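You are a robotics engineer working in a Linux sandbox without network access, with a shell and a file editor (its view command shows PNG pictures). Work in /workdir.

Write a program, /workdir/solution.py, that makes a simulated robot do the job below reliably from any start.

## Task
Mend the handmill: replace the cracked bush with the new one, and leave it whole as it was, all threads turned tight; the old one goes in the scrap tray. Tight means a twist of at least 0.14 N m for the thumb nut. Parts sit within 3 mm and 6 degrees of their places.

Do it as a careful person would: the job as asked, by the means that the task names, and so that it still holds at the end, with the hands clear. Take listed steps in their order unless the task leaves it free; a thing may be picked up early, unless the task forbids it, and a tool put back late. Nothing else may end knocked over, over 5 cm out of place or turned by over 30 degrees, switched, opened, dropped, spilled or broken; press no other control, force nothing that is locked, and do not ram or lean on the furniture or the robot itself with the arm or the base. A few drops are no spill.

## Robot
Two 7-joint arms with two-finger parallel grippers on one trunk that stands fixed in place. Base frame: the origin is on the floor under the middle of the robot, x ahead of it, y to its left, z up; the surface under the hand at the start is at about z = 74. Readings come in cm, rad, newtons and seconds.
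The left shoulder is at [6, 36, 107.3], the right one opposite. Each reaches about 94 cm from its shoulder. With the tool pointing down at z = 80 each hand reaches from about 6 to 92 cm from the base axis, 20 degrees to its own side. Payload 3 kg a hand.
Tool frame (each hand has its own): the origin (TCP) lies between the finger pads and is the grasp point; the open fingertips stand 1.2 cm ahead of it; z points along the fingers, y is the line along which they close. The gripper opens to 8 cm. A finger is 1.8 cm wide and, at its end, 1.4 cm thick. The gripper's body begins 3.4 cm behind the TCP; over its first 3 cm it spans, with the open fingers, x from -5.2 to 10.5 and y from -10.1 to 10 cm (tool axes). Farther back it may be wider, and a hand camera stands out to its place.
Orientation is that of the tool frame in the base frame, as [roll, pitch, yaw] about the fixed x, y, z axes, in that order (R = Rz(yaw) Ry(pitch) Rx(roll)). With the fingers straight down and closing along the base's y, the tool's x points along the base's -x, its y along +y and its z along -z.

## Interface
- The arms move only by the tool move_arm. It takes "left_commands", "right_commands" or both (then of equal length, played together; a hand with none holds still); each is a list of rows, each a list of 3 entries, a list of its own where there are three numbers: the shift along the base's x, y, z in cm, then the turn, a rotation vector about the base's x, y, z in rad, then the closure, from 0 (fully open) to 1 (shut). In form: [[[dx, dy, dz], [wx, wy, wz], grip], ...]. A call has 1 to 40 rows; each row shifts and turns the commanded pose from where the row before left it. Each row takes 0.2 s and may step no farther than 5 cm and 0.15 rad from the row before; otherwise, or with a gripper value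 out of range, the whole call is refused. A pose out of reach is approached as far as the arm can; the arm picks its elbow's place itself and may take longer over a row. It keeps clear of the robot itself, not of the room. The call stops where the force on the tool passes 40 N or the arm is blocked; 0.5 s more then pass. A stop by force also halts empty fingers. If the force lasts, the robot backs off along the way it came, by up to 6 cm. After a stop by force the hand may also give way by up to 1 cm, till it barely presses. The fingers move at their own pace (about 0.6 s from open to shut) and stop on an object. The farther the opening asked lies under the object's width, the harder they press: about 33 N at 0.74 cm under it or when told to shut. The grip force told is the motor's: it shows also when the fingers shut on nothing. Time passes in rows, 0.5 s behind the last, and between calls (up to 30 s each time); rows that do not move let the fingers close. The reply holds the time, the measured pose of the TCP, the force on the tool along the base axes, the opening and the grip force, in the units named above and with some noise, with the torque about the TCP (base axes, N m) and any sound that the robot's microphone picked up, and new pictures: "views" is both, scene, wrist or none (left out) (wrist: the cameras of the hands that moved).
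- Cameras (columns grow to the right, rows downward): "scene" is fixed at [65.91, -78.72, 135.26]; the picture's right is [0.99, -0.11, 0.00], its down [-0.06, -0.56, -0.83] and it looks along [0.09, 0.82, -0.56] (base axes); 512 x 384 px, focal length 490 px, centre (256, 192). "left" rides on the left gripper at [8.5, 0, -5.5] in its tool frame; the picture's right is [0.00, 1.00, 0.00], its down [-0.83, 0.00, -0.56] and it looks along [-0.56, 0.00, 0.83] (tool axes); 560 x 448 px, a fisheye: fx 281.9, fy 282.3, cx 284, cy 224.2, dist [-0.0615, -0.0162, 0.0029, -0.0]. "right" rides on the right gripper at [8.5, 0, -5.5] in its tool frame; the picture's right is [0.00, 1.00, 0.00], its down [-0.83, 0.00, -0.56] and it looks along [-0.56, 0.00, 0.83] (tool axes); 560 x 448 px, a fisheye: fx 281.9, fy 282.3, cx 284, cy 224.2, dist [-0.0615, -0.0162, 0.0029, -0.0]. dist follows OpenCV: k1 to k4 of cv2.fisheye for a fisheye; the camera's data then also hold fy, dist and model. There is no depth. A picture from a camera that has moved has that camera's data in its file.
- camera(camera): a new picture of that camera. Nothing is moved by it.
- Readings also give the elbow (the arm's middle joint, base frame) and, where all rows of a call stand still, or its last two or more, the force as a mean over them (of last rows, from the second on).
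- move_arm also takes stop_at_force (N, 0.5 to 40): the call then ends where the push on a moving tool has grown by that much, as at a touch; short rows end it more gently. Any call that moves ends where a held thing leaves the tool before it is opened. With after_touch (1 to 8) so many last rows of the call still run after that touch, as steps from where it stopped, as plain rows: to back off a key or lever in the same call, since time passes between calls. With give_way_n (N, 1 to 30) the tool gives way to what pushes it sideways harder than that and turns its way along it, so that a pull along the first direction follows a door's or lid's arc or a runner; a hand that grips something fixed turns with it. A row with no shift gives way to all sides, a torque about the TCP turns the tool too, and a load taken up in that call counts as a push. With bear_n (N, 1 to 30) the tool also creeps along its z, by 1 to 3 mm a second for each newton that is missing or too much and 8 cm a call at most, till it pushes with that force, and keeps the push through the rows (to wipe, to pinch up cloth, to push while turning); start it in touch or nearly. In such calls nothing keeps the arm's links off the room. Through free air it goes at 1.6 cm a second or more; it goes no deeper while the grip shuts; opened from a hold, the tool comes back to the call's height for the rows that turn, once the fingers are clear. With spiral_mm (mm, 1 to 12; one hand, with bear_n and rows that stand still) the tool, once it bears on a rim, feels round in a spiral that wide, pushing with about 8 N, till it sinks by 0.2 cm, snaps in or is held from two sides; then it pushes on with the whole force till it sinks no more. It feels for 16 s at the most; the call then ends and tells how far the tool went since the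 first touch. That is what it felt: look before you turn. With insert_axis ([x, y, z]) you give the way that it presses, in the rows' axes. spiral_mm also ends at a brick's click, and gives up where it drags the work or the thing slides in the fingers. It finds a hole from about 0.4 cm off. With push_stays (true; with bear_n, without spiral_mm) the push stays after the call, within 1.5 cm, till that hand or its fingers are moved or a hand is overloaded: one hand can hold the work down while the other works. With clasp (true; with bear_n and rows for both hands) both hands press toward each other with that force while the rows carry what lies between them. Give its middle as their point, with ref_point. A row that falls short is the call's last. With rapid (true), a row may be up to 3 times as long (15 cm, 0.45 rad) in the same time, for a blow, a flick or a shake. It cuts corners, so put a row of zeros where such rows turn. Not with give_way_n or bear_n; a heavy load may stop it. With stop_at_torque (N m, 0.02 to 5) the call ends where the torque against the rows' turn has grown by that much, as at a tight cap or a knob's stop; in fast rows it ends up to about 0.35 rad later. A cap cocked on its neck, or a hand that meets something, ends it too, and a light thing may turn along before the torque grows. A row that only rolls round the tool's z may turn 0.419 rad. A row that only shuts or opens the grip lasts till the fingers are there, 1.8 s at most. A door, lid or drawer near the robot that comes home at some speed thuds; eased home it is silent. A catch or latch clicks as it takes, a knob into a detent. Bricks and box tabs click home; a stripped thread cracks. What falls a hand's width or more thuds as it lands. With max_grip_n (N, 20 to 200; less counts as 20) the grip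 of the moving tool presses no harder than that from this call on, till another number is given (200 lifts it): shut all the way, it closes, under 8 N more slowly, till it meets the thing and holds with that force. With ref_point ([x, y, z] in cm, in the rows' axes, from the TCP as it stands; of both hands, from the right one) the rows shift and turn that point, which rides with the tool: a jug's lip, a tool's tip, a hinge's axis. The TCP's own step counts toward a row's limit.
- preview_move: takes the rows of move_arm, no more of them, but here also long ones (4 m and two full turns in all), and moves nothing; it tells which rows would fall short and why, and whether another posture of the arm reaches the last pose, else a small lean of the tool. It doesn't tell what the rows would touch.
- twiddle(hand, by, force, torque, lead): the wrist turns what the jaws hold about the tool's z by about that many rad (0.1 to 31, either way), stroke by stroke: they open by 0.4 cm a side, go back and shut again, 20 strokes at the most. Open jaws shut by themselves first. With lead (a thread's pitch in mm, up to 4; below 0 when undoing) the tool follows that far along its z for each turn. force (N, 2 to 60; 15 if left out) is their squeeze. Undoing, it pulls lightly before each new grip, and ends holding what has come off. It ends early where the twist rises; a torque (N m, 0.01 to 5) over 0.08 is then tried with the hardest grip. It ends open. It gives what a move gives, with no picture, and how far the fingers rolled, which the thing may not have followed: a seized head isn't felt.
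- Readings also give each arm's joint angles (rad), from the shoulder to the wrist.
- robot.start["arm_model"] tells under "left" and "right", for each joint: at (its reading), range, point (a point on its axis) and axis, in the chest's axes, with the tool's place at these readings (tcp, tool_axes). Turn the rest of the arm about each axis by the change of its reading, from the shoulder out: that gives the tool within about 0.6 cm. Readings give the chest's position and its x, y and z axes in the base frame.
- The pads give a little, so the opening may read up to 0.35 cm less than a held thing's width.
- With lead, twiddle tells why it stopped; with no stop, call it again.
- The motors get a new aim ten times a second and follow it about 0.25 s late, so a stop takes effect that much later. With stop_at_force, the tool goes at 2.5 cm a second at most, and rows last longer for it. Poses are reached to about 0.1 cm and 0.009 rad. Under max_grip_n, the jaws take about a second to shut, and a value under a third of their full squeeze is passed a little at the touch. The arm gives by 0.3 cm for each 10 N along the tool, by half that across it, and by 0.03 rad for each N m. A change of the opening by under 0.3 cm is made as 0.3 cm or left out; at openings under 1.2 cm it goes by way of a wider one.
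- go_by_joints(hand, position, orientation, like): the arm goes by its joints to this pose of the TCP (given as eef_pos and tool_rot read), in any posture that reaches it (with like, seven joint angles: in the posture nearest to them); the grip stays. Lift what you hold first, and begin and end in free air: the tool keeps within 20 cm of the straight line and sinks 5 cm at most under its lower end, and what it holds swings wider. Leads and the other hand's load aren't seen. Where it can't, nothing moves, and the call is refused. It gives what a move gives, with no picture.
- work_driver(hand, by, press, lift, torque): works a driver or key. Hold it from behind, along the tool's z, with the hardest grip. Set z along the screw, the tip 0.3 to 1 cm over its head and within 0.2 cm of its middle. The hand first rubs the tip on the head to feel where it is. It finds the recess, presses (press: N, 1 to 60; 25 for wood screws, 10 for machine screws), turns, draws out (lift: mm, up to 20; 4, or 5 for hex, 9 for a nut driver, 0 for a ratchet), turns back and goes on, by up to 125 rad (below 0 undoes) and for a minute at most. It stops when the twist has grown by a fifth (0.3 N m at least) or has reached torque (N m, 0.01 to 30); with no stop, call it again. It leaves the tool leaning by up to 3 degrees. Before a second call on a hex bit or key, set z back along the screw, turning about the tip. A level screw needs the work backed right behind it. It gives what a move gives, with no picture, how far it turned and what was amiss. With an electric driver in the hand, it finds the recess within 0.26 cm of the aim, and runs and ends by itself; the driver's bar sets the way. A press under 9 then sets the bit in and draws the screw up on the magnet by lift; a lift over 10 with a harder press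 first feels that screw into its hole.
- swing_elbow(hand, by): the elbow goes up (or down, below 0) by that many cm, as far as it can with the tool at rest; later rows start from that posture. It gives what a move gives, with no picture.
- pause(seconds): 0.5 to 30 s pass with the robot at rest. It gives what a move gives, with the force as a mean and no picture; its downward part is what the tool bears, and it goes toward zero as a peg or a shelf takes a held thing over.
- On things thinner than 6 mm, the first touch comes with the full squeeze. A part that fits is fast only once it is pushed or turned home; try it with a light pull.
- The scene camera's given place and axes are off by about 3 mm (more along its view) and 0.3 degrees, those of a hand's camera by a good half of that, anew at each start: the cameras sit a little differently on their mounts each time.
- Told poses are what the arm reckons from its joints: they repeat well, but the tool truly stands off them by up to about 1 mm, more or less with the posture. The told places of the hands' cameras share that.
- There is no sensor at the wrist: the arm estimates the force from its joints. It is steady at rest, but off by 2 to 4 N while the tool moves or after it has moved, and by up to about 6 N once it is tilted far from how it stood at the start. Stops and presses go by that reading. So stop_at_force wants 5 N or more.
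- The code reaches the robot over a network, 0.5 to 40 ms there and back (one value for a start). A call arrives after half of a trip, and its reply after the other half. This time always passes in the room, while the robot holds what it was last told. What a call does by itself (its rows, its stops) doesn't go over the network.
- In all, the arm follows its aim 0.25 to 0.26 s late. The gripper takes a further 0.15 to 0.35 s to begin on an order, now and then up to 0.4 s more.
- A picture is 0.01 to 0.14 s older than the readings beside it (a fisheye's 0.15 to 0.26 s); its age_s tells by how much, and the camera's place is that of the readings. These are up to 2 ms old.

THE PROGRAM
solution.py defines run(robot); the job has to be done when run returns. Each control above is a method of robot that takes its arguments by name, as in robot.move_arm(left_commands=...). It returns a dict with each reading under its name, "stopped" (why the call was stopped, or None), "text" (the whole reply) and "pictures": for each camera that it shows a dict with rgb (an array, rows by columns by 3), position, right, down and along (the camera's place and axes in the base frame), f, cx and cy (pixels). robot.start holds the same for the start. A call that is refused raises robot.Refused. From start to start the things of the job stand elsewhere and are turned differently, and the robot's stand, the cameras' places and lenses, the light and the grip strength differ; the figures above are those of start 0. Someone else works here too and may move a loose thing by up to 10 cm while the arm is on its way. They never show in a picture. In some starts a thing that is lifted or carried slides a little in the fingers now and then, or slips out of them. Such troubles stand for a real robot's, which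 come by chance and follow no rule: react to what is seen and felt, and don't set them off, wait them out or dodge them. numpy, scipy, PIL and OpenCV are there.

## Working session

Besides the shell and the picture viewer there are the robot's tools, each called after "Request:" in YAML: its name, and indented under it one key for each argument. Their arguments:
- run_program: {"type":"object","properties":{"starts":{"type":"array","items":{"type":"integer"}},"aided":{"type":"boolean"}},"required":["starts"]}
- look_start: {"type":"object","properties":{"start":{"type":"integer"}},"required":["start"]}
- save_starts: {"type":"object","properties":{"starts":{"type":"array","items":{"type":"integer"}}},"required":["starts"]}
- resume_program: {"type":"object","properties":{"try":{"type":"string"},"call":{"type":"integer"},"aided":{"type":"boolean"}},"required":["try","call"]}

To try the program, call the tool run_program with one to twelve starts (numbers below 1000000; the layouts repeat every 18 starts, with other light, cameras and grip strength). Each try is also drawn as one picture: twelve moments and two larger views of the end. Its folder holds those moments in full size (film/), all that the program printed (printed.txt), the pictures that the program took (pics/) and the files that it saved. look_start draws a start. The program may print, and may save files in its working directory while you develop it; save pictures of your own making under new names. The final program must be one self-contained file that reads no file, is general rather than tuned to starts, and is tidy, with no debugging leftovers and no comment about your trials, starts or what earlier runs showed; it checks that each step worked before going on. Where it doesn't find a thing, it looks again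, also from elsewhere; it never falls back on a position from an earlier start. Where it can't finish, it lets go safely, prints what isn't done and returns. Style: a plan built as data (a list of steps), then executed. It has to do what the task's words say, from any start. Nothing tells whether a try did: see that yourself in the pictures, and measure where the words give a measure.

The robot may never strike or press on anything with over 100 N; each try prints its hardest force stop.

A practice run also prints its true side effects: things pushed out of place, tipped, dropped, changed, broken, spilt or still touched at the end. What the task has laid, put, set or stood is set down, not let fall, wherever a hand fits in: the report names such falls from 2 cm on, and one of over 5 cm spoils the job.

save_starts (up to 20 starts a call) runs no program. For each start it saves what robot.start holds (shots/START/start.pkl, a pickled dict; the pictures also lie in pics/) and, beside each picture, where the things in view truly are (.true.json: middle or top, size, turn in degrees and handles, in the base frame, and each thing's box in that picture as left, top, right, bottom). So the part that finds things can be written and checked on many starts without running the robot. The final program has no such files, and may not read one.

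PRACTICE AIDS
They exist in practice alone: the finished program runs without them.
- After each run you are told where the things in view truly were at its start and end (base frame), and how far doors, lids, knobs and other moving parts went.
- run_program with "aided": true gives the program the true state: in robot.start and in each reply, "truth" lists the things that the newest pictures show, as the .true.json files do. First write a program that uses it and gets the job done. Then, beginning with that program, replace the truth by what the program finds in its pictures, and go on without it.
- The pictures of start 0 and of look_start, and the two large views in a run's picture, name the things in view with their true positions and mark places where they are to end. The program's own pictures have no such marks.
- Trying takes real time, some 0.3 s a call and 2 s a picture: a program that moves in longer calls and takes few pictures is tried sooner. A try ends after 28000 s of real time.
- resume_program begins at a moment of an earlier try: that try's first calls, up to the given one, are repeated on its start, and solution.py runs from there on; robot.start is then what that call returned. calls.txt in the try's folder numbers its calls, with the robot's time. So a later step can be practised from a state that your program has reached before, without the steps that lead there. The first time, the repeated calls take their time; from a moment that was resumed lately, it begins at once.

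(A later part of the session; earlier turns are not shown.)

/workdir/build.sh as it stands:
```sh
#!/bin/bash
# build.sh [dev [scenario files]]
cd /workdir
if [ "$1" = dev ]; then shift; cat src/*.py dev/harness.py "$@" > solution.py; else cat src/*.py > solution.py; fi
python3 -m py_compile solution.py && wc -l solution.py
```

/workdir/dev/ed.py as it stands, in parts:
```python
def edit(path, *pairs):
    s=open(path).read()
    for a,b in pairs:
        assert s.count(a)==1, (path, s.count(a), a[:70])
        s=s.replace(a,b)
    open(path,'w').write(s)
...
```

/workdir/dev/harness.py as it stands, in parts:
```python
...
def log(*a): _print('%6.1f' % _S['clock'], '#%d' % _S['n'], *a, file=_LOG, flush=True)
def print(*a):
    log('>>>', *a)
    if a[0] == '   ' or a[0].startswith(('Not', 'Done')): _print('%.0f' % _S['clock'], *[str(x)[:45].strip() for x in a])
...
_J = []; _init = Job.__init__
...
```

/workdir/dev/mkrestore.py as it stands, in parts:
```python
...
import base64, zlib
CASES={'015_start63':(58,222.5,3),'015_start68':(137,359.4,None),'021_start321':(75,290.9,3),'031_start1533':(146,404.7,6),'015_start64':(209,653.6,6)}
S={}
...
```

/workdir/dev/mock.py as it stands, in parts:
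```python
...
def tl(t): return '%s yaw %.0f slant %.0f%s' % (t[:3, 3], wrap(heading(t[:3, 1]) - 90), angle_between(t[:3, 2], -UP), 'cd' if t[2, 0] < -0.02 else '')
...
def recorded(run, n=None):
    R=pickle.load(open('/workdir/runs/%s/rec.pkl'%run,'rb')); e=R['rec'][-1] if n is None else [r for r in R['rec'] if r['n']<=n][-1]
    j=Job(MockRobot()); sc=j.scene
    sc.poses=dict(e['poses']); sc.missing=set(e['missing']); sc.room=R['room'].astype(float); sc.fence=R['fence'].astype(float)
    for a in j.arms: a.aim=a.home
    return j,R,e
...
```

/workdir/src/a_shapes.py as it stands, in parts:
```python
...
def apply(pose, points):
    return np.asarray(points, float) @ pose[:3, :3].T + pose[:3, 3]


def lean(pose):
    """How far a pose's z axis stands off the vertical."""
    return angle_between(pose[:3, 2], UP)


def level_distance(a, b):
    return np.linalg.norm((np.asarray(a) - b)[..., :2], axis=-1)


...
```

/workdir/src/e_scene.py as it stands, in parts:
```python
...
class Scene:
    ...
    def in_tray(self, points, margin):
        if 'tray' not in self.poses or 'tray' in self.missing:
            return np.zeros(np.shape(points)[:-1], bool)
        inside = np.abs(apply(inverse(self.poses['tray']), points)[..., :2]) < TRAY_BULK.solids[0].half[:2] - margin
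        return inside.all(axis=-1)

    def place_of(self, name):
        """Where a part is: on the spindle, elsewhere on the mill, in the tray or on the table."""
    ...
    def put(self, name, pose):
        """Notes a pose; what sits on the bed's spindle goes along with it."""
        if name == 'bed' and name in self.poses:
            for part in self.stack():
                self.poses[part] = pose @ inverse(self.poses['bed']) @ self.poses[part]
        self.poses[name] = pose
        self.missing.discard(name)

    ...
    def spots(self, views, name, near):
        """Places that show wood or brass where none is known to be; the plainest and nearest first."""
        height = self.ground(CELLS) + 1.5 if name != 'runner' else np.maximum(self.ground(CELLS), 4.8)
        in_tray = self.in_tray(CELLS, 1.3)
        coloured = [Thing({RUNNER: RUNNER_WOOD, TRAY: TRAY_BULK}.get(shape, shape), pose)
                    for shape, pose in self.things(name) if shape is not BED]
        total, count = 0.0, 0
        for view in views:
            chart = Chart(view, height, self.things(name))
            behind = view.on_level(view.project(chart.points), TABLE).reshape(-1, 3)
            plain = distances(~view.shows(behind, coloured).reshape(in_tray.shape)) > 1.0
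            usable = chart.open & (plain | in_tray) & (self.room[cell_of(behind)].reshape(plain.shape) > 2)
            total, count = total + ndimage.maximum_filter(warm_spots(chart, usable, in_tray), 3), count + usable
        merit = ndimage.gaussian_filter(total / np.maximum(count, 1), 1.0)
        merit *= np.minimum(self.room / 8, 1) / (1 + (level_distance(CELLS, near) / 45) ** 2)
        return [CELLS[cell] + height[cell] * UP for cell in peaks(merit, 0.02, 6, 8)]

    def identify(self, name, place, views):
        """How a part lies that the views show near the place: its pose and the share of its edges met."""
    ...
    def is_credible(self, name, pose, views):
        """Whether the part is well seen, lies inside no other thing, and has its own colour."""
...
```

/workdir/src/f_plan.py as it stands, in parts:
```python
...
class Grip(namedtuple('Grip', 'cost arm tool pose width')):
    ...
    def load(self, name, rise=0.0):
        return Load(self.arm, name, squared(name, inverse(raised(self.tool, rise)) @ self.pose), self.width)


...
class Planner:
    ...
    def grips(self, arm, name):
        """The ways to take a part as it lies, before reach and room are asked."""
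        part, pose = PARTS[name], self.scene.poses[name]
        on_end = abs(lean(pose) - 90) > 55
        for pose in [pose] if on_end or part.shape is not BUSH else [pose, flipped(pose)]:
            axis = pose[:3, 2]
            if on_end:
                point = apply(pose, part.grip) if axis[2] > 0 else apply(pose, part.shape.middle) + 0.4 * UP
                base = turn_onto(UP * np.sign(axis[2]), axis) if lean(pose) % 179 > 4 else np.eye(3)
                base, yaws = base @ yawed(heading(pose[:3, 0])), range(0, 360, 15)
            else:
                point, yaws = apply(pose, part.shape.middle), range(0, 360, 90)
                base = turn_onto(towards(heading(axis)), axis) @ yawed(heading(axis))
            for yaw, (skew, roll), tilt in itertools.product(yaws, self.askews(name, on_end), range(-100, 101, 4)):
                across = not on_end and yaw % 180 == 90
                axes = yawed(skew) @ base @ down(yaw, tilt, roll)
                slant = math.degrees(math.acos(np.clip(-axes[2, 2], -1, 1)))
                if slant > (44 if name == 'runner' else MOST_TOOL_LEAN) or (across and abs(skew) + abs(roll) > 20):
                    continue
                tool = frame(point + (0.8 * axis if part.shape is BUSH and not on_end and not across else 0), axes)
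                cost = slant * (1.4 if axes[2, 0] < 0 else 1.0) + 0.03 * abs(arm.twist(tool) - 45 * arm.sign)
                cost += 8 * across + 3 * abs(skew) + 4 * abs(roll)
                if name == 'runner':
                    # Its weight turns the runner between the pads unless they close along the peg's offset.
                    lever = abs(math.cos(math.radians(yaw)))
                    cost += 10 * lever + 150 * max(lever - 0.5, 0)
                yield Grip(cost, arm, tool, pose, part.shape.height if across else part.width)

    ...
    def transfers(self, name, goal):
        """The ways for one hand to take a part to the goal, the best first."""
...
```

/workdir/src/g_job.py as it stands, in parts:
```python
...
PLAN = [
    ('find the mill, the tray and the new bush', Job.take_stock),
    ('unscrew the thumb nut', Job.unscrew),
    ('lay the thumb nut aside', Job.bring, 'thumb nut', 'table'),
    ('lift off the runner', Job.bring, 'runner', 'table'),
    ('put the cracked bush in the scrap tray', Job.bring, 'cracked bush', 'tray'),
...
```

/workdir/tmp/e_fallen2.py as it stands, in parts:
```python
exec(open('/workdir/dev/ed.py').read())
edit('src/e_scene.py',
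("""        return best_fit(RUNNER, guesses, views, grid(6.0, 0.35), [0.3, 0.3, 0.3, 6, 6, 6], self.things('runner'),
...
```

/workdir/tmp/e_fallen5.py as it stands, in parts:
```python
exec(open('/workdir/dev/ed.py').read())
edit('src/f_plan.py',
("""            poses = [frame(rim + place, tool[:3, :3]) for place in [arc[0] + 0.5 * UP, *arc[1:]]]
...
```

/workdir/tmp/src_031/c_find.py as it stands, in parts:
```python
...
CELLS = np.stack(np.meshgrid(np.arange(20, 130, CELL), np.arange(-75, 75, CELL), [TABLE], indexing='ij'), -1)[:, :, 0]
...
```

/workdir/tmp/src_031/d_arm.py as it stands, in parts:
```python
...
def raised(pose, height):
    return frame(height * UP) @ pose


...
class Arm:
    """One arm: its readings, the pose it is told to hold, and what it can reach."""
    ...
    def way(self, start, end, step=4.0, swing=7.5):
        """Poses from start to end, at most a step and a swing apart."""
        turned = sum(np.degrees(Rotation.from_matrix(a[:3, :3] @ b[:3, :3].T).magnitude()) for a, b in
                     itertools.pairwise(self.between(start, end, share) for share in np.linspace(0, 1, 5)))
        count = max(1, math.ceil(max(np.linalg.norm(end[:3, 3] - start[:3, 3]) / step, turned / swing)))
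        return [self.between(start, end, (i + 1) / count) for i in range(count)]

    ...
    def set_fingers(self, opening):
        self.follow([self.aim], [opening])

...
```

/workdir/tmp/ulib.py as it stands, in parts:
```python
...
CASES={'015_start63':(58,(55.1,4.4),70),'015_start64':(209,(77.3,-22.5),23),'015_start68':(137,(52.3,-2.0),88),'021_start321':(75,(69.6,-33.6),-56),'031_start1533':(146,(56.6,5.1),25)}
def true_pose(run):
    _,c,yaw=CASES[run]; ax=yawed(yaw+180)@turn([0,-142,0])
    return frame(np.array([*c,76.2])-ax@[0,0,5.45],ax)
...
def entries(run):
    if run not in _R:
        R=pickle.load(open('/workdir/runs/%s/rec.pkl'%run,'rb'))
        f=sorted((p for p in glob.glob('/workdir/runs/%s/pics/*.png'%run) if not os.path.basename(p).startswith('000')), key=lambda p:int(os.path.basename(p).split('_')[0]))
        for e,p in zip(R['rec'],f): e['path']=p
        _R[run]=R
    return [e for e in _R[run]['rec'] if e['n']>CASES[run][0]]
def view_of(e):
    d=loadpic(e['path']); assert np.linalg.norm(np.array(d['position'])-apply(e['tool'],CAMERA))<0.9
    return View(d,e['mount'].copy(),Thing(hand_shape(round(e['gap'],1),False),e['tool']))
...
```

```bash
cd /workdir && awk '$1>474 && $1<590' runs/036_start68/log.txt | grep -vE " route | mv [lr] [0-9]+ +\[.*gap (8|7\.9)" | cut -c1-210 | head -60
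```

```text
 474.6 #45      mv r 1  [51.1, -5.38, 88.68] F [1.2, -1.0, 2.3] Tz 0.23 gap 3.55  
 475.5 #46      mv r 2 {'views': 'wrist'} [51.1, -5.38, 88.68] F [1.3, -0.9, 2.4] Tz 0.23 gap 3.55  
 475.5 #46 measure runner q0.81 est [52.94 -1.67 79.45] lean 0.0 yaw -117 | err [-0.06  0.03  0.05] tilt 0 yaw -117.0 
 476.3 #47      mv r 1  [50.97, -5.4, 88.67] F [1.7, -1.1, 0.8] Tz 0.2 gap 3.55  
 477.2 #48      mv r 2  [50.95, -5.38, 86.66] F [0.2, -1.7, 1.4] Tz 0.11 gap 3.55  
 479.8 #49      mv r 10 {'stop_at_force': 10} [51.02, -5.4, 82.26] F [0.9, -0.8, -0.9] Tz 0.06 gap 3.55  
 480.9 #50      mv r 1  [51.01, -5.42, 82.26] F [1.0, -2.9, -0.7] Tz -0.02 gap 2.07  
 480.9 #51 choose ('right', '[77.05 -4.62 87.26] yaw 164 slant 0 cost 0') 
 480.9 #51 put_down runner spindle [75.9  -8.66 79.  ] lean 0
 483.9 #52      mv r 30  [59.6, -5.13, 88.7] F [0.6, -0.9, 0.6] Tz 0.19 gap 0.0 stopped in row 11 (right hand): the held thing left the tool; the commanded pose is now the measured 
 483.9 #52 >>>     the runner slipped out of the fingers
 486.4 #53      mv r 9  [57.14, -1.75, 100.97] F [0.8, -0.6, -0.3] Tz 0.03 gap 0.0  
 488.8 #55      mv r 2 {'views': 'wrist'} [57.15, -1.76, 100.96] F [0.8, -0.4, -0.2] Tz 0.03 gap 7.96  
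 495.4 #57      mv r 2 {'views': 'wrist'} [57.15, -1.73, 101.06] F [2.0, -1.1, -0.4] Tz 0.14 gap 7.96  
 495.4 #57 spots runner [[56.0, -2.0, 79.0], [71.0, 24.0, 79.0], [68.0, 16.0, 79.0], [72.0, 0.0, 79.0], [68.0, 10.0, 79.0], [64.0, -24.0, 79.0]] (2.5s)
 504.8 #59      mv r 2 {'views': 'wrist'} [55.48, -2.53, 101.8] F [0.3, -1.5, -0.5] Tz 0.1 gap 7.96  
 510.8 #61      mv r 2 {'views': 'wrist'} [60.84, -5.11, 100.99] F [-0.6, -0.3, 0.6] Tz 0.17 gap 7.96  
 510.8 #61 spots runner [[56.0, -3.0, 79.0], [68.0, 24.0, 79.0], [68.0, 16.0, 79.0], [71.0, 52.0, 79.0], [64.0, -24.0, 79.0]] (2.5s)
 510.8 #61 turn_runner q0.85 est [56.59 -2.37 79.38] lean 0.5 yaw -71 | err [-0.01  0.13 -0.02] tilt 0 yaw -70.0 
 510.8 #61 identify runner at [55.5 -3.  78.8] q0.85 est [56.59 -2.37 79.38] lean 0.5 yaw -71 | err [-0.01  0.13 -0.02] tilt 0 yaw -70.0 (1.2s)
 510.8 #62 choose ('right', '[58.   -6.37 82.2 ] yaw 19 slant 0 cost 0') (1.1s)
 522.2 #64      mv r 1  [58.03, -6.39, 88.71] F [1.1, -1.0, -0.1] Tz 0.15 gap 3.47  
 523.1 #65      mv r 2 {'views': 'wrist'} [58.03, -6.39, 88.7] F [1.1, -1.0, -0.2] Tz 0.14 gap 3.47  
 523.1 #65 measure bed q0.74 est [75.8  -8.79 79.6 ] lean 0.0 yaw 0 | err [-0.1   0.01  0.  ] tilt 0 yaw -76.0 
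 523.1 #65 measure thumb nut q0.93 est [ 65.76 -28.88  75.05] lean 0.0 yaw -98 | err [-0.14  0.12  0.05] tilt 0 yaw -44.0 
 523.1 #65 measure runner q0.09 est [56.39 -3.13 79.45] lean 0.0 yaw -71 | err [1.99 8.07 0.05] tilt 0 yaw -72.0 
 523.1 #65 >>>     the runner is not where it was
 525.9 #66      mv r 9  [56.58, -2.43, 100.97] F [1.1, -0.4, 1.1] Tz 0.06 gap 3.47  
 528.1 #68      mv r 2 {'views': 'wrist'} [56.58, -2.43, 100.97] F [1.0, -0.4, 1.1] Tz 0.06 gap 8.0  
 534.8 #70      mv r 2 {'views': 'wrist'} [56.61, -2.4, 101.04] F [-0.4, -1.6, 1.3] Tz 0.02 gap 8.0  
 534.8 #70 spots runner [[54.0, -11.0, 79.0], [70.0, 24.0, 79.0], [68.0, 16.0, 79.0], [71.0, 0.0, 79.0], [68.0, 10.0, 79.0]] (2.5s)
 544.2 #72      mv r 2 {'views': 'wrist'} [53.47, -10.99, 101.78] F [0.7, -0.5, 0.8] Tz 0.05 gap 8.0  
 550.3 #74      mv r 2 {'views': 'wrist'} [58.51, -14.2, 101.04] F [-0.9, -0.4, 0.9] Tz 0.14 gap 8.0  
 550.3 #74 spots runner [[54.0, -12.0, 79.0], [69.0, 23.0, 79.0], [68.0, 16.0, 79.0], [76.0, 51.0, 79.0], [68.0, 52.0, 79.0]] (2.2s)
 550.3 #74 turn_runner q0.85 est [ 54.43 -11.12  79.38] lean 0.3 yaw -72 | err [ 0.03  0.08 -0.02] tilt 0 yaw -72.0 
 550.3 #74 identify runner at [ 53.5 -11.5  78.8] q0.85 est [ 54.43 -11.12  79.38] lean 0.3 yaw -72 | err [ 0.03  0.08 -0.02] tilt 0 yaw -72.0 
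 550.3 #75 choose ('right', '[ 55.71 -15.15  82.2 ] yaw 18 slant 0 cost 0') 
 560.2 #77      mv r 1  [55.69, -15.1, 88.65] F [2.1, -0.6, 1.7] Tz 0.1 gap 3.47  
 561.1 #78      mv r 2 {'views': 'wrist'} [55.69, -15.1, 88.65] F [2.0, -0.6, 1.8] Tz 0.09 gap 3.47  
 561.1 #78 measure thumb nut q0.93 est [ 65.8  -28.97  75.05] lean 0.0 yaw -98 | err [-0.1   0.03  0.05] tilt 0 yaw -44.0 
 561.1 #78 measure runner q0.80 est [ 54.42 -11.18  79.45] lean 0.0 yaw -73 | err [0.02 0.02 0.05] tilt 0 yaw -72.0 
 562.0 #79      mv r 1  [55.62, -15.19, 88.66] F [0.8, -0.4, -1.3] Tz 0.06 gap 3.47  
 563.0 #80      mv r 2  [55.63, -15.23, 86.73] F [0.8, -1.4, 1.2] Tz 0.12 gap 3.47  
 565.5 #81      mv r 10 {'stop_at_force': 10} [55.62, -15.22, 82.21] F [0.2, -1.1, 1.1] Tz 0.06 gap 3.47  
 566.6 #82      mv r 1  [55.62, -15.22, 82.21] F [-0.2, -1.8, 1.1] Tz 0.08 gap 2.07  
 566.6 #83 choose ('right', '[77.07 -4.62 87.23] yaw 164 slant 0 cost 0') 
 566.6 #83 put_down runner spindle [75.91 -8.66 79.02] lean 0
 572.3 #84      mv r 24  [77.13, -4.63, 95.26] F [0.8, -1.3, -6.1] Tz 0.2 gap 2.07  
 573.2 #85      mv r 2 {'views': 'wrist'} [77.13, -4.66, 95.35] F [0.5, -1.3, -6.4] Tz 0.17 gap 2.07  
 573.2 #85 measure_load runner q0.72 inhand [-0.08  4.01  8.35] est [75.89 -8.54 92.45] lean 0.7 yaw 73 | err [-0.01  0.16 -0.05] tilt 1 yaw 74.0 
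 573.2 #85 measure bed q0.71 est [75.91 -8.65 79.6 ] lean 0.0 yaw 0 | err [0.01 0.15 0.  ] tilt 0 yaw -76.0 
 574.0 #86      mv r 1  [77.15, -4.64, 95.4] F [-0.4, -1.6, -7.2] Tz 0.16 gap 2.07  
 576.5 #87      mv r 10 {'stop_at_force': 7} [77.08, -4.66, 90.38] F [-0.5, -0.5, -5.1] Tz 0.14 gap 2.07  
 579.6 #88      mv r 13 {'stop_at_force': 7.0} [77.1, -4.64, 87.28] F [0.0, -1.8, -3.4] Tz 0.11 gap 2.07  
 580.5 #89      mv r 2 {'views': 'wrist'} [77.11, -4.65, 87.28] F [0.1, -1.6, -3.5] Tz 0.11 gap 2.07  
 580.5 #89 measure_load runner q0.74 inhand [-0.04  3.95  8.34] est [75.97 -8.58 84.45] lean 0.4 yaw 73 | err [ 0.07  0.12 -0.05] tilt 0 yaw 74.0 
 581.8 #90      mv r 1  [77.06, -4.72, 87.26] F [1.1, -0.9, 2.0] Tz 0.1 gap 3.47  
 583.3 #91      mv r 5  [77.05, -4.74, 93.65] F [0.3, -0.1, -0.3] Tz 0.16 gap 3.47  
 584.2 #92      mv r 2 {'views': 'wrist'} [77.04, -4.74, 93.7] F [1.3, -0.2, -0.2] Tz 0.18 gap 3.47  
 584.2 #92 measure runner q0.82 est [75.91 -8.57 84.45] lean 0.0 yaw 74 | err [ 0.01  0.13 -0.05] tilt 0 yaw 75.0 
```

```bash
cd /workdir && cat > tmp/e_fallen6.py <<'EOF'
exec(open('/workdir/dev/ed.py').read())
edit('src/e_scene.py',("        in_tray = self.in_tray(CELLS, 1.3)\n","        in_tray = self.in_tray(CELLS, 1.3) & (name != 'runner')\n"))
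EOF
python3 tmp/e_fallen6.py; cat > tmp/u6.py <<'EOF'
exec(open('/workdir/tmp/ulib.py').read())
for run in CASES:
    j,R,e=recorded(run); sc=j.scene; sc.missing={'runner'}
    es=entries(run); mid=apply(true_pose(run),[0,0,2.1]); out=[]
    for k in range(0,20,2):
        sp=sc.spots([view_of(e) for e in es[k:k+2]],'runner',sc.poses['runner'][:3,3])
        out.append(next((i for i,p in enumerate(sp) if level_distance(p,mid)<10.5),None))
    print(run,'rank of the true spot',out)
# the runner that leans on the mill
run='021_start325'; CASES[run]=(0,(0,0),0)
j,R,e=recorded(run); sc=j.scene; sc.missing={'runner'}
t=[x['truth']['runner stone'] for x in R['rec'] if 'runner stone' in x['truth']][-1]; print(t, sc.poses['bed'][:3,3])
n0=int(open('runs/%s/log.txt'%run).read().split('>>>     the runner slipped')[0].split('#')[-1]); CASES[run]=(n0,t['centre'][:2],0)
es=entries(run)
for k in range(0,8,2):
    vs=[view_of(e) for e in es[k:k+2]]; sp=sc.spots(vs,'runner',sc.poses['runner'][:3,3])
    p=min(sp,key=lambda p:level_distance(p,np.array(t['centre']))); pose,q=sc.identify('runner',p,vs)
    print(p,'q%.2f lean %.0f'%(q,lean(pose)),apply(pose,[0,0,5.45])-t['centre'],sc.is_credible('runner',pose,vs))
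EOF
python3 tmp/u6.py
```

```text
015_start63 rank of the true spot [0, 0, 0, 0, 0, 0, 0, 0, 0, 0]
015_start64 rank of the true spot [1, 0, 1, 1, 1, 0, 1, 1, 0, 1]
015_start68 rank of the true spot [0, 0, 0, 0, 0, 0, 0, 0, 0, 0]
021_start321 rank of the true spot [0, 0, 0, 0, 0, 0, 0, 0, 0, 0]
031_start1533 rank of the true spot [1, 0, None, 0, 0, 0, 0, 0, 0, 0]
{'name': 'runner stone', 'centre': [76.5, -24.5, 81.6], 'size': [11.2, 10.9, 10.8], 'yaw': 92.0, 'tilt': 40, 'foot_top_z': [73.0, 90.1], 'handles': [[75.9, -22.8, 86.2]]} [ 80.97 -11.71  74.  ]
[ 75.5 -23.   78.8] q0.77 lean 40 [ 0.06  0.12 -0.11] True
[ 76.  -23.   78.8] q0.74 lean 40 [ 0.01  0.11 -0.08] True
[ 77.5 -22.5  78.8] q0.75 lean 40 [ 0.01  0.01 -0.01] True
[ 76.  -22.5  78.8] q0.79 lean 41 [ 0.05  0.08 -0.02] True
```

```bash
cd /workdir && cat > tmp/u7.py <<'EOF'
exec(open('/workdir/tmp/ulib.py').read())
run='021_start325'
j,R,e=recorded(run); sc=j.scene; sc.missing={'runner'}
n0=int(open('runs/%s/log.txt'%run).read().split('>>>     the runner slipped')[0].split('#')[-1]); CASES[run]=(n0,(0,0),0); print(n0)
es=entries(run); vs=[view_of(e) for e in es[2:4]]
pose,q=sc.identify('runner',np.array([76,-23,78.8]),vs); sc.put('runner',pose); print(q,lean(pose),sc.place_of('runner'),apply(pose,[4.2,0,8.2]))
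for w in itertools.islice(j.planner.transfers('runner','table'),4):
    print(w.arm.side,'%.0f'%w.cost,tl(w.choice.tool),w.choice.width,'->',tl(w.poses[-1]))
EOF
python3 tmp/u7.py; grep "runner slipped" runs/021_start325/log.txt
```

```text
148
0.7408939080458824 40.05429537759205 table [ 75.83 -22.76  86.22]
right 104 [ 77.22 -22.35  78.96] yaw 71 slant 2 2.1 -> [ 76.9  -44.55  76.1 ] yaw 68 slant 42
right 105 [ 77.22 -22.35  78.96] yaw 71 slant 2cd 2.1 -> [ 79.17 -44.84  76.1 ] yaw -82 slant 38
right 108 [ 77.22 -22.35  78.96] yaw 71 slant 6 2.1 -> [ 76.9  -44.55  76.1 ] yaw 68 slant 46
right 110 [ 77.22 -22.35  78.96] yaw 71 slant 6cd 2.1 -> [ 77.06 -44.29  76.1 ] yaw 53 slant 34
 393.5 #148 >>>     the runner slipped out of the fingers
```

```bash
cd /workdir && cat > tmp/e_fallen7.py <<'EOF'
exec(open('/workdir/dev/ed.py').read())
edit('src/f_plan.py',("        on_end = abs(lean(pose) - 90) > 55\n","        on_end = name == 'runner' or abs(lean(pose) - 90) > 55\n"))
EOF
python3 tmp/e_fallen7.py; python3 tmp/u7.py; sed -i "s/'015_start64':(209,653.6,6)/'015_start64':(209,653.6,6),'021_start325':(148,393.5,3)/" dev/mkrestore.py; python3 dev/mkrestore.py | tail -1 && ./build.sh dev tmp/restore.py; sed -n '146,150p' runs/021_start325/calls.txt
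```

```text
148
0.7408939080458824 40.05429537759205 table [ 75.83 -22.76  86.22]
right 45 [ 75.83 -22.76  86.22] yaw 39 slant 24 2.1 -> [ 76.68 -41.01  82.2 ] yaw 53 slant 36
right 46 [ 75.83 -22.76  86.22] yaw 39 slant 25 2.1 -> [ 75.7  -41.49  82.2 ] yaw 68 slant 40
right 49 [ 75.83 -22.76  86.22] yaw 24 slant 31 2.1 -> [ 76.68 -41.01  82.2 ] yaw 38 slant 28
right 50 [ 75.83 -22.76  86.22] yaw 24 slant 32 2.1 -> [ 75.7  -41.49  82.2 ] yaw 53 slant 32
021_start325 3 62.01300541305104 {'left': array([0., 0., 0., 0., 0., 0.]), 'right': array([ 0.11,  0.06, -0.4 , -0.02,  0.06,  0.02])}
1994 solution.py
146 391.3 s move_arm
147 392.4 s move_arm
148 393.5 s move_arm
149 395.4 s move_arm
150 396.7 s move_arm
```

Request:
resume_program:
  try: "021_start325"
  call: 148
  aided: true

```text
start 325: the program ran to its end; ended at 459 s after 28 calls; force stops 0; side effects: none; picture: runs/037_start325/film.png
truly, at the start (base frame, cm): bed stone middle [81.0, -11.9, 79.6], turned -88.0 degrees; new bush middle [58.2, -12.2, 75.8], turned 137.0 degrees; runner stone middle [81.0, -11.8, 84.5], turned 62.0 degrees; thumb nut middle [81.0, -11.9, 84.9], turned -88.0 degrees; cracked bush middle [81.0, -11.9, 80.8], turned -88.0 degrees; scrap tray top [70.2, 7.1, 74.4], turned -92.0 degrees; scrap tray middle [70.2, 7.1, 75.1], turned -92.0 degrees
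truly, at the end (base frame, cm): bed stone middle [80.9, -11.8, 79.6], turned -88.0 degrees; new bush middle [58.2, -12.2, 75.8], turned 137.0 degrees; runner stone middle [78.1, -44.9, 79.4], turned 108.0 degrees; thumb nut middle [62.2, -35.0, 75.0], turned 8.0 degrees; cracked bush middle [80.9, -11.8, 80.8], turned -88.0 degrees; scrap tray top [70.2, 7.1, 74.4], turned -92.0 degrees
454 Done
```

```bash
cd /workdir && grep -E "SWING|>>>|identify|choose|measure|put_down|gap [12]\." runs/037_start325/log.txt | cut -c1-200 | head -50
```

```text
 393.5 #0 >>>      lift off the runner
 420.4 #9 identify runner at [ 76.  -23.   78.8] q0.75 est [ 76.52 -24.38  81.56] lean 40.1 yaw 92 | err [ 0.02  0.12 -0.04] tilt 40 yaw 92.0 (6.7s)
 420.4 #10 choose ('right', '[ 75.84 -22.75  86.26] yaw 39 slant 24 cost 45') 
 435.9 #13 measure bed q0.69 est [ 80.92 -11.79  79.6 ] lean 0.0 yaw 0 | err [0.02 0.01 0.  ] tilt 0 yaw -88.0 
 435.9 #13 measure new bush q0.91 est [ 58.2  -12.01  75.8 ] lean 0.0 yaw -0 | err [0.   0.19 0.  ] tilt 0 yaw 137.0 
 435.9 #13 measure runner q0.85 est [ 76.46 -24.38  81.57] lean 40.0 yaw 92 | err [-0.04  0.12 -0.03] tilt 40 yaw 92.0 
 441.4 #17      mv r 1  [75.76, -22.8, 86.26] F [-1.8, -3.6, 1.4] Tz -0.07 gap 2.07  
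 441.4 #18 choose ('right', '[ 76.65 -41.04  82.24] yaw 53 slant 36 cost 14') 
 441.4 #18 put_down runner table [ 78. -45.  74.] lean 0
 444.4 #19      mv r 12  [76.68, -41.14, 86.24] F [-2.2, -3.5, -7.4] Tz -0.04 gap 2.07  
 445.3 #20      mv r 2 {'views': 'wrist'} [76.71, -41.02, 86.27] F [-2.1, -2.8, -6.4] Tz -0.04 gap 2.07  
 445.3 #20 measure_load runner q0.84 inhand [-3.02 -3.34  8.07] est [ 77.95 -45.01  83.41] lean 1.4 yaw 109 | err [-0.05 -0.01 -0.09] tilt 1 yaw 109.0 
 445.3 #20 measure thumb nut q0.88 est [ 62.21 -35.    75.05] lean 0.0 yaw 91 | err [ 0.01 -0.    0.05] tilt 0 yaw 8.0 
 446.1 #21      mv r 1  [76.8, -40.91, 86.2] F [-1.2, -0.8, -6.6] Tz 0.05 gap 2.07  
 447.7 #22      mv r 5 {'stop_at_force': 7.0} [76.84, -40.92, 83.8] F [-0.8, -1.5, -8.5] Tz 0.03 gap 2.07  
 449.9 #23      mv r 10 {'stop_at_force': 7.0} [76.84, -40.93, 82.22] F [-0.5, -1.3, -4.5] Tz 0.0 gap 2.07 stopped in row 9 (right hand): the force on the tool changed by as much as was asked; the com
 453.5 #26 measure runner q0.91 est [ 78.08 -44.88  79.45] lean 0.0 yaw 108 | err [-0.02  0.02  0.05] tilt 0 yaw 108.0 
 453.5 #26 >>> Done
```

```bash
cd /workdir && cat > dev/runnerdrop.py <<'EOF'


# ---- practice only: lets the runner go beside the mill, once, and stops after that step
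_RD = {}
_follow = Arm.follow
def _follow2(s, poses, openings=None, **o):
    job = _J[0]; load = job.load
    if load and load.name == 'runner' and not _RD and not openings and not o and len(poses) > 4:
        _RD['done'] = True
        rng = np.random.default_rng(int(np.asarray(s.robot.start['pictures']['scene']['rgb']).sum()))
        want = rng.uniform(7, 13.5); bed = job.scene.poses['bed'][:3, 3]
        top = max(p[2, 3] for p in poses)
        fine = [q for a, b in itertools.pairwise([s.aim, *poses]) for q in s.way(a, b, 0.7)]
        k = next((i for i, p in enumerate(fine) if level_distance((p @ load.pose)[:3, 3], bed) > want), len(fine) - 1)
        at = raised(fine[k], (top - fine[k][2, 3]) * rng.uniform(0, 1))
        _follow(s, s.way(s.aim, raised(s.aim, top - s.aim[2, 3])) + s.way(raised(s.aim, top - s.aim[2, 3]), at, 2.0))
        _follow(s, [s.aim] * 3, [load.width + 0.9] * 3)
        _follow(s, [raised(s.aim, 1.5), raised(s.aim, 3.0), raised(s.aim, 4.5)], [load.width + 0.9] * 3); s.set_fingers(0.0)
        log('INJECTED drop', (at @ load.pose)[:3, 3], 'off axis %.1f' % want)
        return 'the held thing left the tool'
    return _follow(s, poses, openings, **o)
Arm.follow = _follow2
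del PLAN[4:8]
TRIES = 4
EOF
./build.sh dev dev/runnerdrop.py; awk 'length>120' src/*.py
```

```text
1991 solution.py
```

Request:
run_program:
  starts: [540,541,542,543,544,545,546,547,548,549,550,551]
  aided: true

```text
start 540: the program ran to its end; ended at 339 s after 91 calls; force stops 0; side effects: none; picture: runs/038_start540/film.png
truly, at the start (base frame, cm): bed stone middle [78.9, -14.7, 79.6], turned -36.0 degrees; new bush middle [72.4, -31.6, 75.8], turned 96.0 degrees; runner stone middle [78.9, -14.7, 84.5], turned 114.0 degrees; thumb nut middle [78.9, -14.7, 84.9], turned -36.0 degrees; cracked bush middle [78.9, -14.7, 80.8], turned -36.0 degrees; scrap tray top [89.0, 16.6, 74.4], turned -59.0 degrees
truly, at the end (base frame, cm): bed stone middle [78.9, -14.7, 79.6], turned -36.0 degrees; new bush middle [72.4, -31.6, 75.8], turned 96.0 degrees; runner stone middle [83.0, -36.6, 76.4], turned -104.0 degrees; thumb nut middle [66.0, 2.9, 75.0], turned -21.0 degrees; cracked bush middle [78.9, -14.7, 80.8], turned -36.0 degrees; scrap tray top [89.0, 16.6, 74.4], turned -59.0 degrees
237  the runner slipped out of the fingers
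258  no hand can take the runner
291  no hand can take the runner
325  no hand can take the runner
339 Not done: lift off the runner; take the hands away

start 541: the program ran to its end; ended at 362 s after 113 calls; force stops 0; side effects: none; picture: runs/038_start541/film.png
truly, at the start (base frame, cm): bed stone middle [81.0, -11.9, 79.6], turned -88.0 degrees; new bush middle [58.2, -12.2, 75.8], turned 137.0 degrees; runner stone middle [81.0, -11.8, 84.5], turned 62.0 degrees; thumb nut middle [81.0, -11.9, 84.9], turned -88.0 degrees; cracked bush middle [81.0, -11.9, 80.8], turned -88.0 degrees; scrap tray top [70.2, 7.1, 74.4], turned -92.0 degrees; scrap tray middle [70.2, 7.1, 75.1], turned -92.0 degrees
truly, at the end (base frame, cm): bed stone middle [81.0, -11.8, 79.6], turned -88.0 degrees; new bush middle [58.2, -12.2, 75.8], turned 137.0 degrees; runner stone middle [56.0, -31.1, 79.4], turned -84.0 degrees; thumb nut middle [74.0, -33.1, 75.0], turned -48.0 degrees; cracked bush middle [81.0, -11.8, 80.8], turned -88.0 degrees; scrap tray top [70.2, 7.1, 74.4], turned -92.0 degrees
234  the runner slipped out of the fingers
362 Done: the handmill is mended.

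start 542: the program ran to its end; ended at 1183 s after 241 calls; force stops 0; side effects: none; picture: runs/038_start542/film.png
truly, at the start (base frame, cm): bed stone middle [70.1, -18.6, 79.6], turned -118.0 degrees; new bush middle [88.4, -11.3, 75.8], turned -85.0 degrees; runner stone middle [70.1, -18.6, 84.5], turned 32.0 degrees; thumb nut middle [70.1, -18.6, 84.9], turned -118.0 degrees; cracked bush middle [70.1, -18.6, 80.8], turned -118.0 degrees; scrap tray top [67.6, 9.1, 74.4], turned -83.0 degrees; scrap tray middle [67.6, 9.1, 75.1], turned -83.0 degrees
truly, at the end (base frame, cm): bed stone middle [70.1, -18.6, 79.6], turned -118.0 degrees; new bush middle [88.4, -11.3, 75.8], turned -85.0 degrees; runner stone middle [88.8, -32.3, 79.5], turned -154.0 degrees; thumb nut middle [67.8, -40.9, 75.0], turned -48.0 degrees; cracked bush middle [70.1, -18.6, 80.8], turned -118.0 degrees; scrap tray top [67.6, 9.1, 74.4], turned -83.0 degrees
234  the runner slipped out of the fingers
596  the runner is nowhere to be seen
900  the runner is nowhere to be seen
1176  the runner is nowhere to be seen
1183 Not done: lift off the runner; take the hands away

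start 543: the program ran to its end; ended at 1609 s after 310 calls; force stops 0; side effects: none; picture: runs/038_start543/film.png
truly, at the start (base frame, cm): bed stone middle [80.0, -6.7, 79.6], turned -37.0 degrees; new bush middle [79.9, -29.2, 75.8], turned 115.0 degrees; runner stone middle [80.0, -6.7, 84.5], turned 113.0 degrees; thumb nut middle [80.0, -6.7, 84.9], turned -37.0 degrees; cracked bush middle [80.0, -6.7, 80.8], turned -37.0 degrees; scrap tray top [86.1, 17.4, 74.4], turned -70.0 degrees; scrap tray middle [86.1, 17.4, 75.1], turned -70.0 degrees
truly, at the end (base frame, cm): bed stone middle [80.0, -6.7, 79.6], turned -37.0 degrees; new bush middle [79.9, -29.2, 75.8], turned 115.0 degrees; runner stone middle [69.4, 8.7, 79.5], turned -140.0 degrees; thumb nut middle [59.9, -17.1, 75.0], turned -25.0 degrees; cracked bush middle [80.0, -6.7, 80.8], turned -37.0 degrees; scrap tray top [86.1, 17.4, 74.4], turned -70.0 degrees
232  the runner slipped out of the fingers
686  the runner is nowhere to be seen
1141  the runner is nowhere to be seen
1573  the runner is nowhere to be seen
1609 Not done: lift off the runner; take the hands away

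start 544: the program ran to its end; ended at 398 s after 122 calls; force stops 0; side effects: none; picture: runs/038_start544/film.png
truly, at the start (base frame, cm): bed stone middle [75.2, -1.4, 79.6], turned -123.0 degrees; new bush middle [74.5, -21.4, 75.8], turned -21.0 degrees; runner stone middle [75.2, -1.4, 84.5], turned 27.0 degrees; thumb nut middle [75.2, -1.4, 84.9], turned -123.0 degrees; cracked bush middle [75.2, -1.4, 80.8], turned -123.0 degrees; scrap tray top [72.9, 22.9, 74.4], turned -124.0 degrees; scrap tray middle [72.9, 22.9, 75.1], turned -124.0 degrees
truly, at the end (base frame, cm): bed stone middle [75.3, -1.3, 79.6], turned -123.0 degrees; new bush middle [74.5, -21.4, 75.8], turned -21.0 degrees; runner stone middle [56.0, 6.9, 79.4], turned -49.0 degrees; thumb nut middle [58.0, -15.1, 75.0], turned -22.0 degrees; cracked bush middle [75.3, -1.3, 80.8], turned -123.0 degrees; scrap tray top [72.9, 22.9, 74.4], turned -124.0 degrees
256  the runner slipped out of the fingers
398 Done: the handmill is mended.

start 545: the program ran to its end; ended at 604 s after 142 calls; force stops 0; side effects: none; picture: runs/038_start545/film.png
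truly, at the start (base frame, cm): bed stone middle [64.3, 5.2, 79.6], turned -96.0 degrees; new bush middle [80.7, 4.9, 75.8], turned 137.0 degrees; runner stone middle [64.3, 5.2, 84.5], turned 54.0 degrees; thumb nut middle [64.3, 5.2, 84.9], turned -96.0 degrees; cracked bush middle [64.3, 5.2, 80.8], turned -96.0 degrees; scrap tray top [78.0, 24.3, 74.4], turned -78.0 degrees; scrap tray middle [78.0, 24.3, 75.1], turned -78.0 degrees
truly, at the end (base frame, cm): bed stone middle [64.3, 5.2, 79.6], turned -96.0 degrees; new bush middle [80.7, 4.9, 75.8], turned 137.0 degrees; runner stone middle [68.1, -21.2, 79.4], turned -41.0 degrees; thumb nut middle [62.1, 34.9, 75.0], turned -48.0 degrees; cracked bush middle [64.3, 5.2, 80.8], turned -96.0 degrees; scrap tray top [78.0, 24.3, 74.4], turned -78.0 degrees
240  the runner slipped out of the fingers
604 Done: the handmill is mended.

start 546: the program ran to its end; ended at 310 s after 89 calls; force stops 0; side effects: none; picture: runs/038_start546/film.png
truly, at the start (base frame, cm): bed stone middle [71.3, -0.2, 79.6], turned -107.0 degrees; new bush middle [74.1, -19.1, 75.8], turned -119.0 degrees; runner stone middle [71.3, -0.2, 84.5], turned 43.0 degrees; thumb nut middle [71.3, -0.2, 84.9], turned -107.0 degrees; cracked bush middle [71.3, -0.2, 80.8], turned -107.0 degrees; scrap tray top [68.9, 23.5, 74.4], turned -61.0 degrees; scrap tray middle [68.9, 23.5, 75.1], turned -61.0 degrees
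truly, at the end (base frame, cm): bed stone middle [71.3, -0.2, 79.6], turned -107.0 degrees; new bush middle [74.1, -19.1, 75.8], turned -119.0 degrees; runner stone middle [48.0, 13.1, 79.4], turned 109.0 degrees; thumb nut middle [58.1, -19.0, 75.0], turned -25.0 degrees; cracked bush middle [71.3, -0.2, 80.8], turned -107.0 degrees; scrap tray top [68.9, 23.5, 74.4], turned -61.0 degrees
232  the runner slipped out of the fingers
310 Done: the handmill is mended.

start 547: the program ran to its end; ended at 307 s after 89 calls; force stops 0; side effects: none; picture: runs/038_start547/film.png
truly, at the start (base frame, cm): bed stone middle [76.7, -5.9, 79.6], turned -126.0 degrees; new bush middle [78.1, -22.3, 75.8], turned 40.0 degrees; runner stone middle [76.7, -5.9, 84.5], turned 24.0 degrees; thumb nut middle [76.7, -5.9, 84.9], turned -126.0 degrees; cracked bush middle [76.7, -5.9, 80.8], turned -126.0 degrees; scrap tray top [90.3, 16.1, 74.4], turned -58.0 degrees
truly, at the end (base frame, cm): bed stone middle [76.7, -5.9, 79.6], turned -125.0 degrees; new bush middle [78.1, -22.3, 75.8], turned 40.0 degrees; runner stone middle [60.0, 13.0, 79.4], turned -77.0 degrees; thumb nut middle [64.1, -25.0, 75.0], turned -35.0 degrees; cracked bush middle [76.6, -5.9, 80.8], turned -125.0 degrees; scrap tray top [90.3, 16.1, 74.4], turned -58.0 degrees
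228  the runner slipped out of the fingers
307 Done: the handmill is mended.

start 548: the program ran to its end; ended at 445 s after 129 calls; force stops 0; side effects: none; picture: runs/038_start548/film.png
truly, at the start (base frame, cm): bed stone middle [67.0, -11.8, 79.6], turned -90.0 degrees; new bush middle [80.4, -18.6, 75.8], turned -111.0 degrees; runner stone middle [67.0, -11.8, 84.5], turned 60.0 degrees; thumb nut middle [67.0, -11.8, 84.9], turned -90.0 degrees; cracked bush middle [67.0, -11.8, 80.8], turned -90.0 degrees; scrap tray top [72.2, 6.5, 74.4], turned -114.0 degrees; scrap tray middle [72.2, 6.5, 75.1], turned -114.0 degrees
truly, at the end (base frame, cm): bed stone middle [67.0, -11.8, 79.6], turned -90.0 degrees; new bush middle [80.4, -18.6, 75.8], turned -111.0 degrees; runner stone middle [63.1, -33.2, 76.2], turned -87.0 degrees; thumb nut middle [73.9, -33.2, 75.0], turned 88.0 degrees; cracked bush middle [67.0, -11.8, 80.8], turned -90.0 degrees; scrap tray top [72.2, 6.5, 74.4], turned -114.0 degrees
199  the thumb nut slipped out of the fingers
314  the runner slipped out of the fingers
352  the runner is not where it was
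395  the runner is not where it was
440  the runner is not where it was
445 Not done: lift off the runner; take the hands away

start 549: the program ran to its end; ended at 375 s after 115 calls; force stops 0; side effects: none; picture: runs/038_start549/film.png
truly, at the start (base frame, cm): bed stone middle [75.6, -11.3, 79.6], turned -111.0 degrees; new bush middle [82.8, -28.3, 75.8], turned -155.0 degrees; runner stone middle [75.6, -11.3, 84.5], turned 39.0 degrees; thumb nut middle [75.6, -11.3, 84.9], turned -111.0 degrees; cracked bush middle [75.6, -11.3, 80.8], turned -111.0 degrees; scrap tray top [80.4, 16.6, 74.4], turned -85.0 degrees; scrap tray middle [80.4, 16.6, 75.1], turned -85.0 degrees
truly, at the end (base frame, cm): bed stone middle [75.6, -11.3, 79.6], turned -111.0 degrees; new bush middle [82.8, -28.3, 75.8], turned -155.0 degrees; runner stone middle [57.6, 9.1, 79.4], turned -117.0 degrees; thumb nut middle [62.1, -29.0, 75.0], turned -58.0 degrees; cracked bush middle [75.6, -11.3, 80.8], turned -111.0 degrees; scrap tray top [80.4, 16.6, 74.4], turned -85.0 degrees
228  the runner slipped out of the fingers
376 Done: the handmill is mended.

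start 550: the program ran to its end; ended at 388 s after 96 calls; force stops 0; side effects: none; picture: runs/038_start550/film.png
truly, at the start (base frame, cm): bed stone middle [67.8, -0.4, 79.6], turned -119.0 degrees; new bush middle [87.4, 7.0, 75.8], turned 152.0 degrees; runner stone middle [67.8, -0.4, 84.5], turned 31.0 degrees; thumb nut middle [67.8, -0.4, 84.9], turned -119.0 degrees; cracked bush middle [67.8, -0.4, 80.8], turned -119.0 degrees; scrap tray top [71.8, 20.4, 74.4], turned -74.0 degrees; scrap tray middle [71.8, 20.4, 75.1], turned -74.0 degrees
truly, at the end (base frame, cm): bed stone middle [67.8, -0.4, 79.6], turned -119.0 degrees; new bush middle [87.4, 7.0, 75.8], turned 152.0 degrees; runner stone middle [75.4, -23.1, 76.2], turned -24.0 degrees; thumb nut middle [55.8, -16.9, 75.0], turned -120.0 degrees; cracked bush middle [67.8, -0.4, 80.8], turned -119.0 degrees; scrap tray top [71.8, 20.4, 74.4], turned -74.0 degrees
275  the runner slipped out of the fingers
299  no hand can take the runner
338  no hand can take the runner
373  no hand can take the runner
388 Not done: lift off the runner; take the hands away

start 551: the program ran to its end; ended at 307 s after 89 calls; force stops 0; side effects: none; picture: runs/038_start551/film.png
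truly, at the start (base frame, cm): bed stone middle [74.6, -5.8, 79.6], turned -79.0 degrees; new bush middle [60.1, -25.6, 75.8], turned 116.0 degrees; runner stone middle [74.6, -5.8, 84.5], turned 71.0 degrees; thumb nut middle [74.6, -5.8, 84.9], turned -79.0 degrees; cracked bush middle [74.6, -5.8, 80.8], turned -79.0 degrees; scrap tray top [79.2, 15.3, 74.4], turned -115.0 degrees; scrap tray middle [79.2, 15.3, 75.1], turned -115.0 degrees; leaflet middle [104.8, 3.1, 87.3], turned -73.0 degrees
truly, at the end (base frame, cm): bed stone middle [74.5, -5.7, 79.6], turned -79.0 degrees; new bush middle [60.1, -25.6, 75.8], turned 116.0 degrees; runner stone middle [78.1, -33.0, 79.4], turned 92.0 degrees; thumb nut middle [58.0, 8.8, 75.0], turned -33.0 degrees; cracked bush middle [74.5, -5.7, 80.8], turned -84.0 degrees; scrap tray top [79.2, 15.3, 74.4], turned -115.0 degrees
230  the runner slipped out of the fingers
307 Done: the handmill is mended.
```

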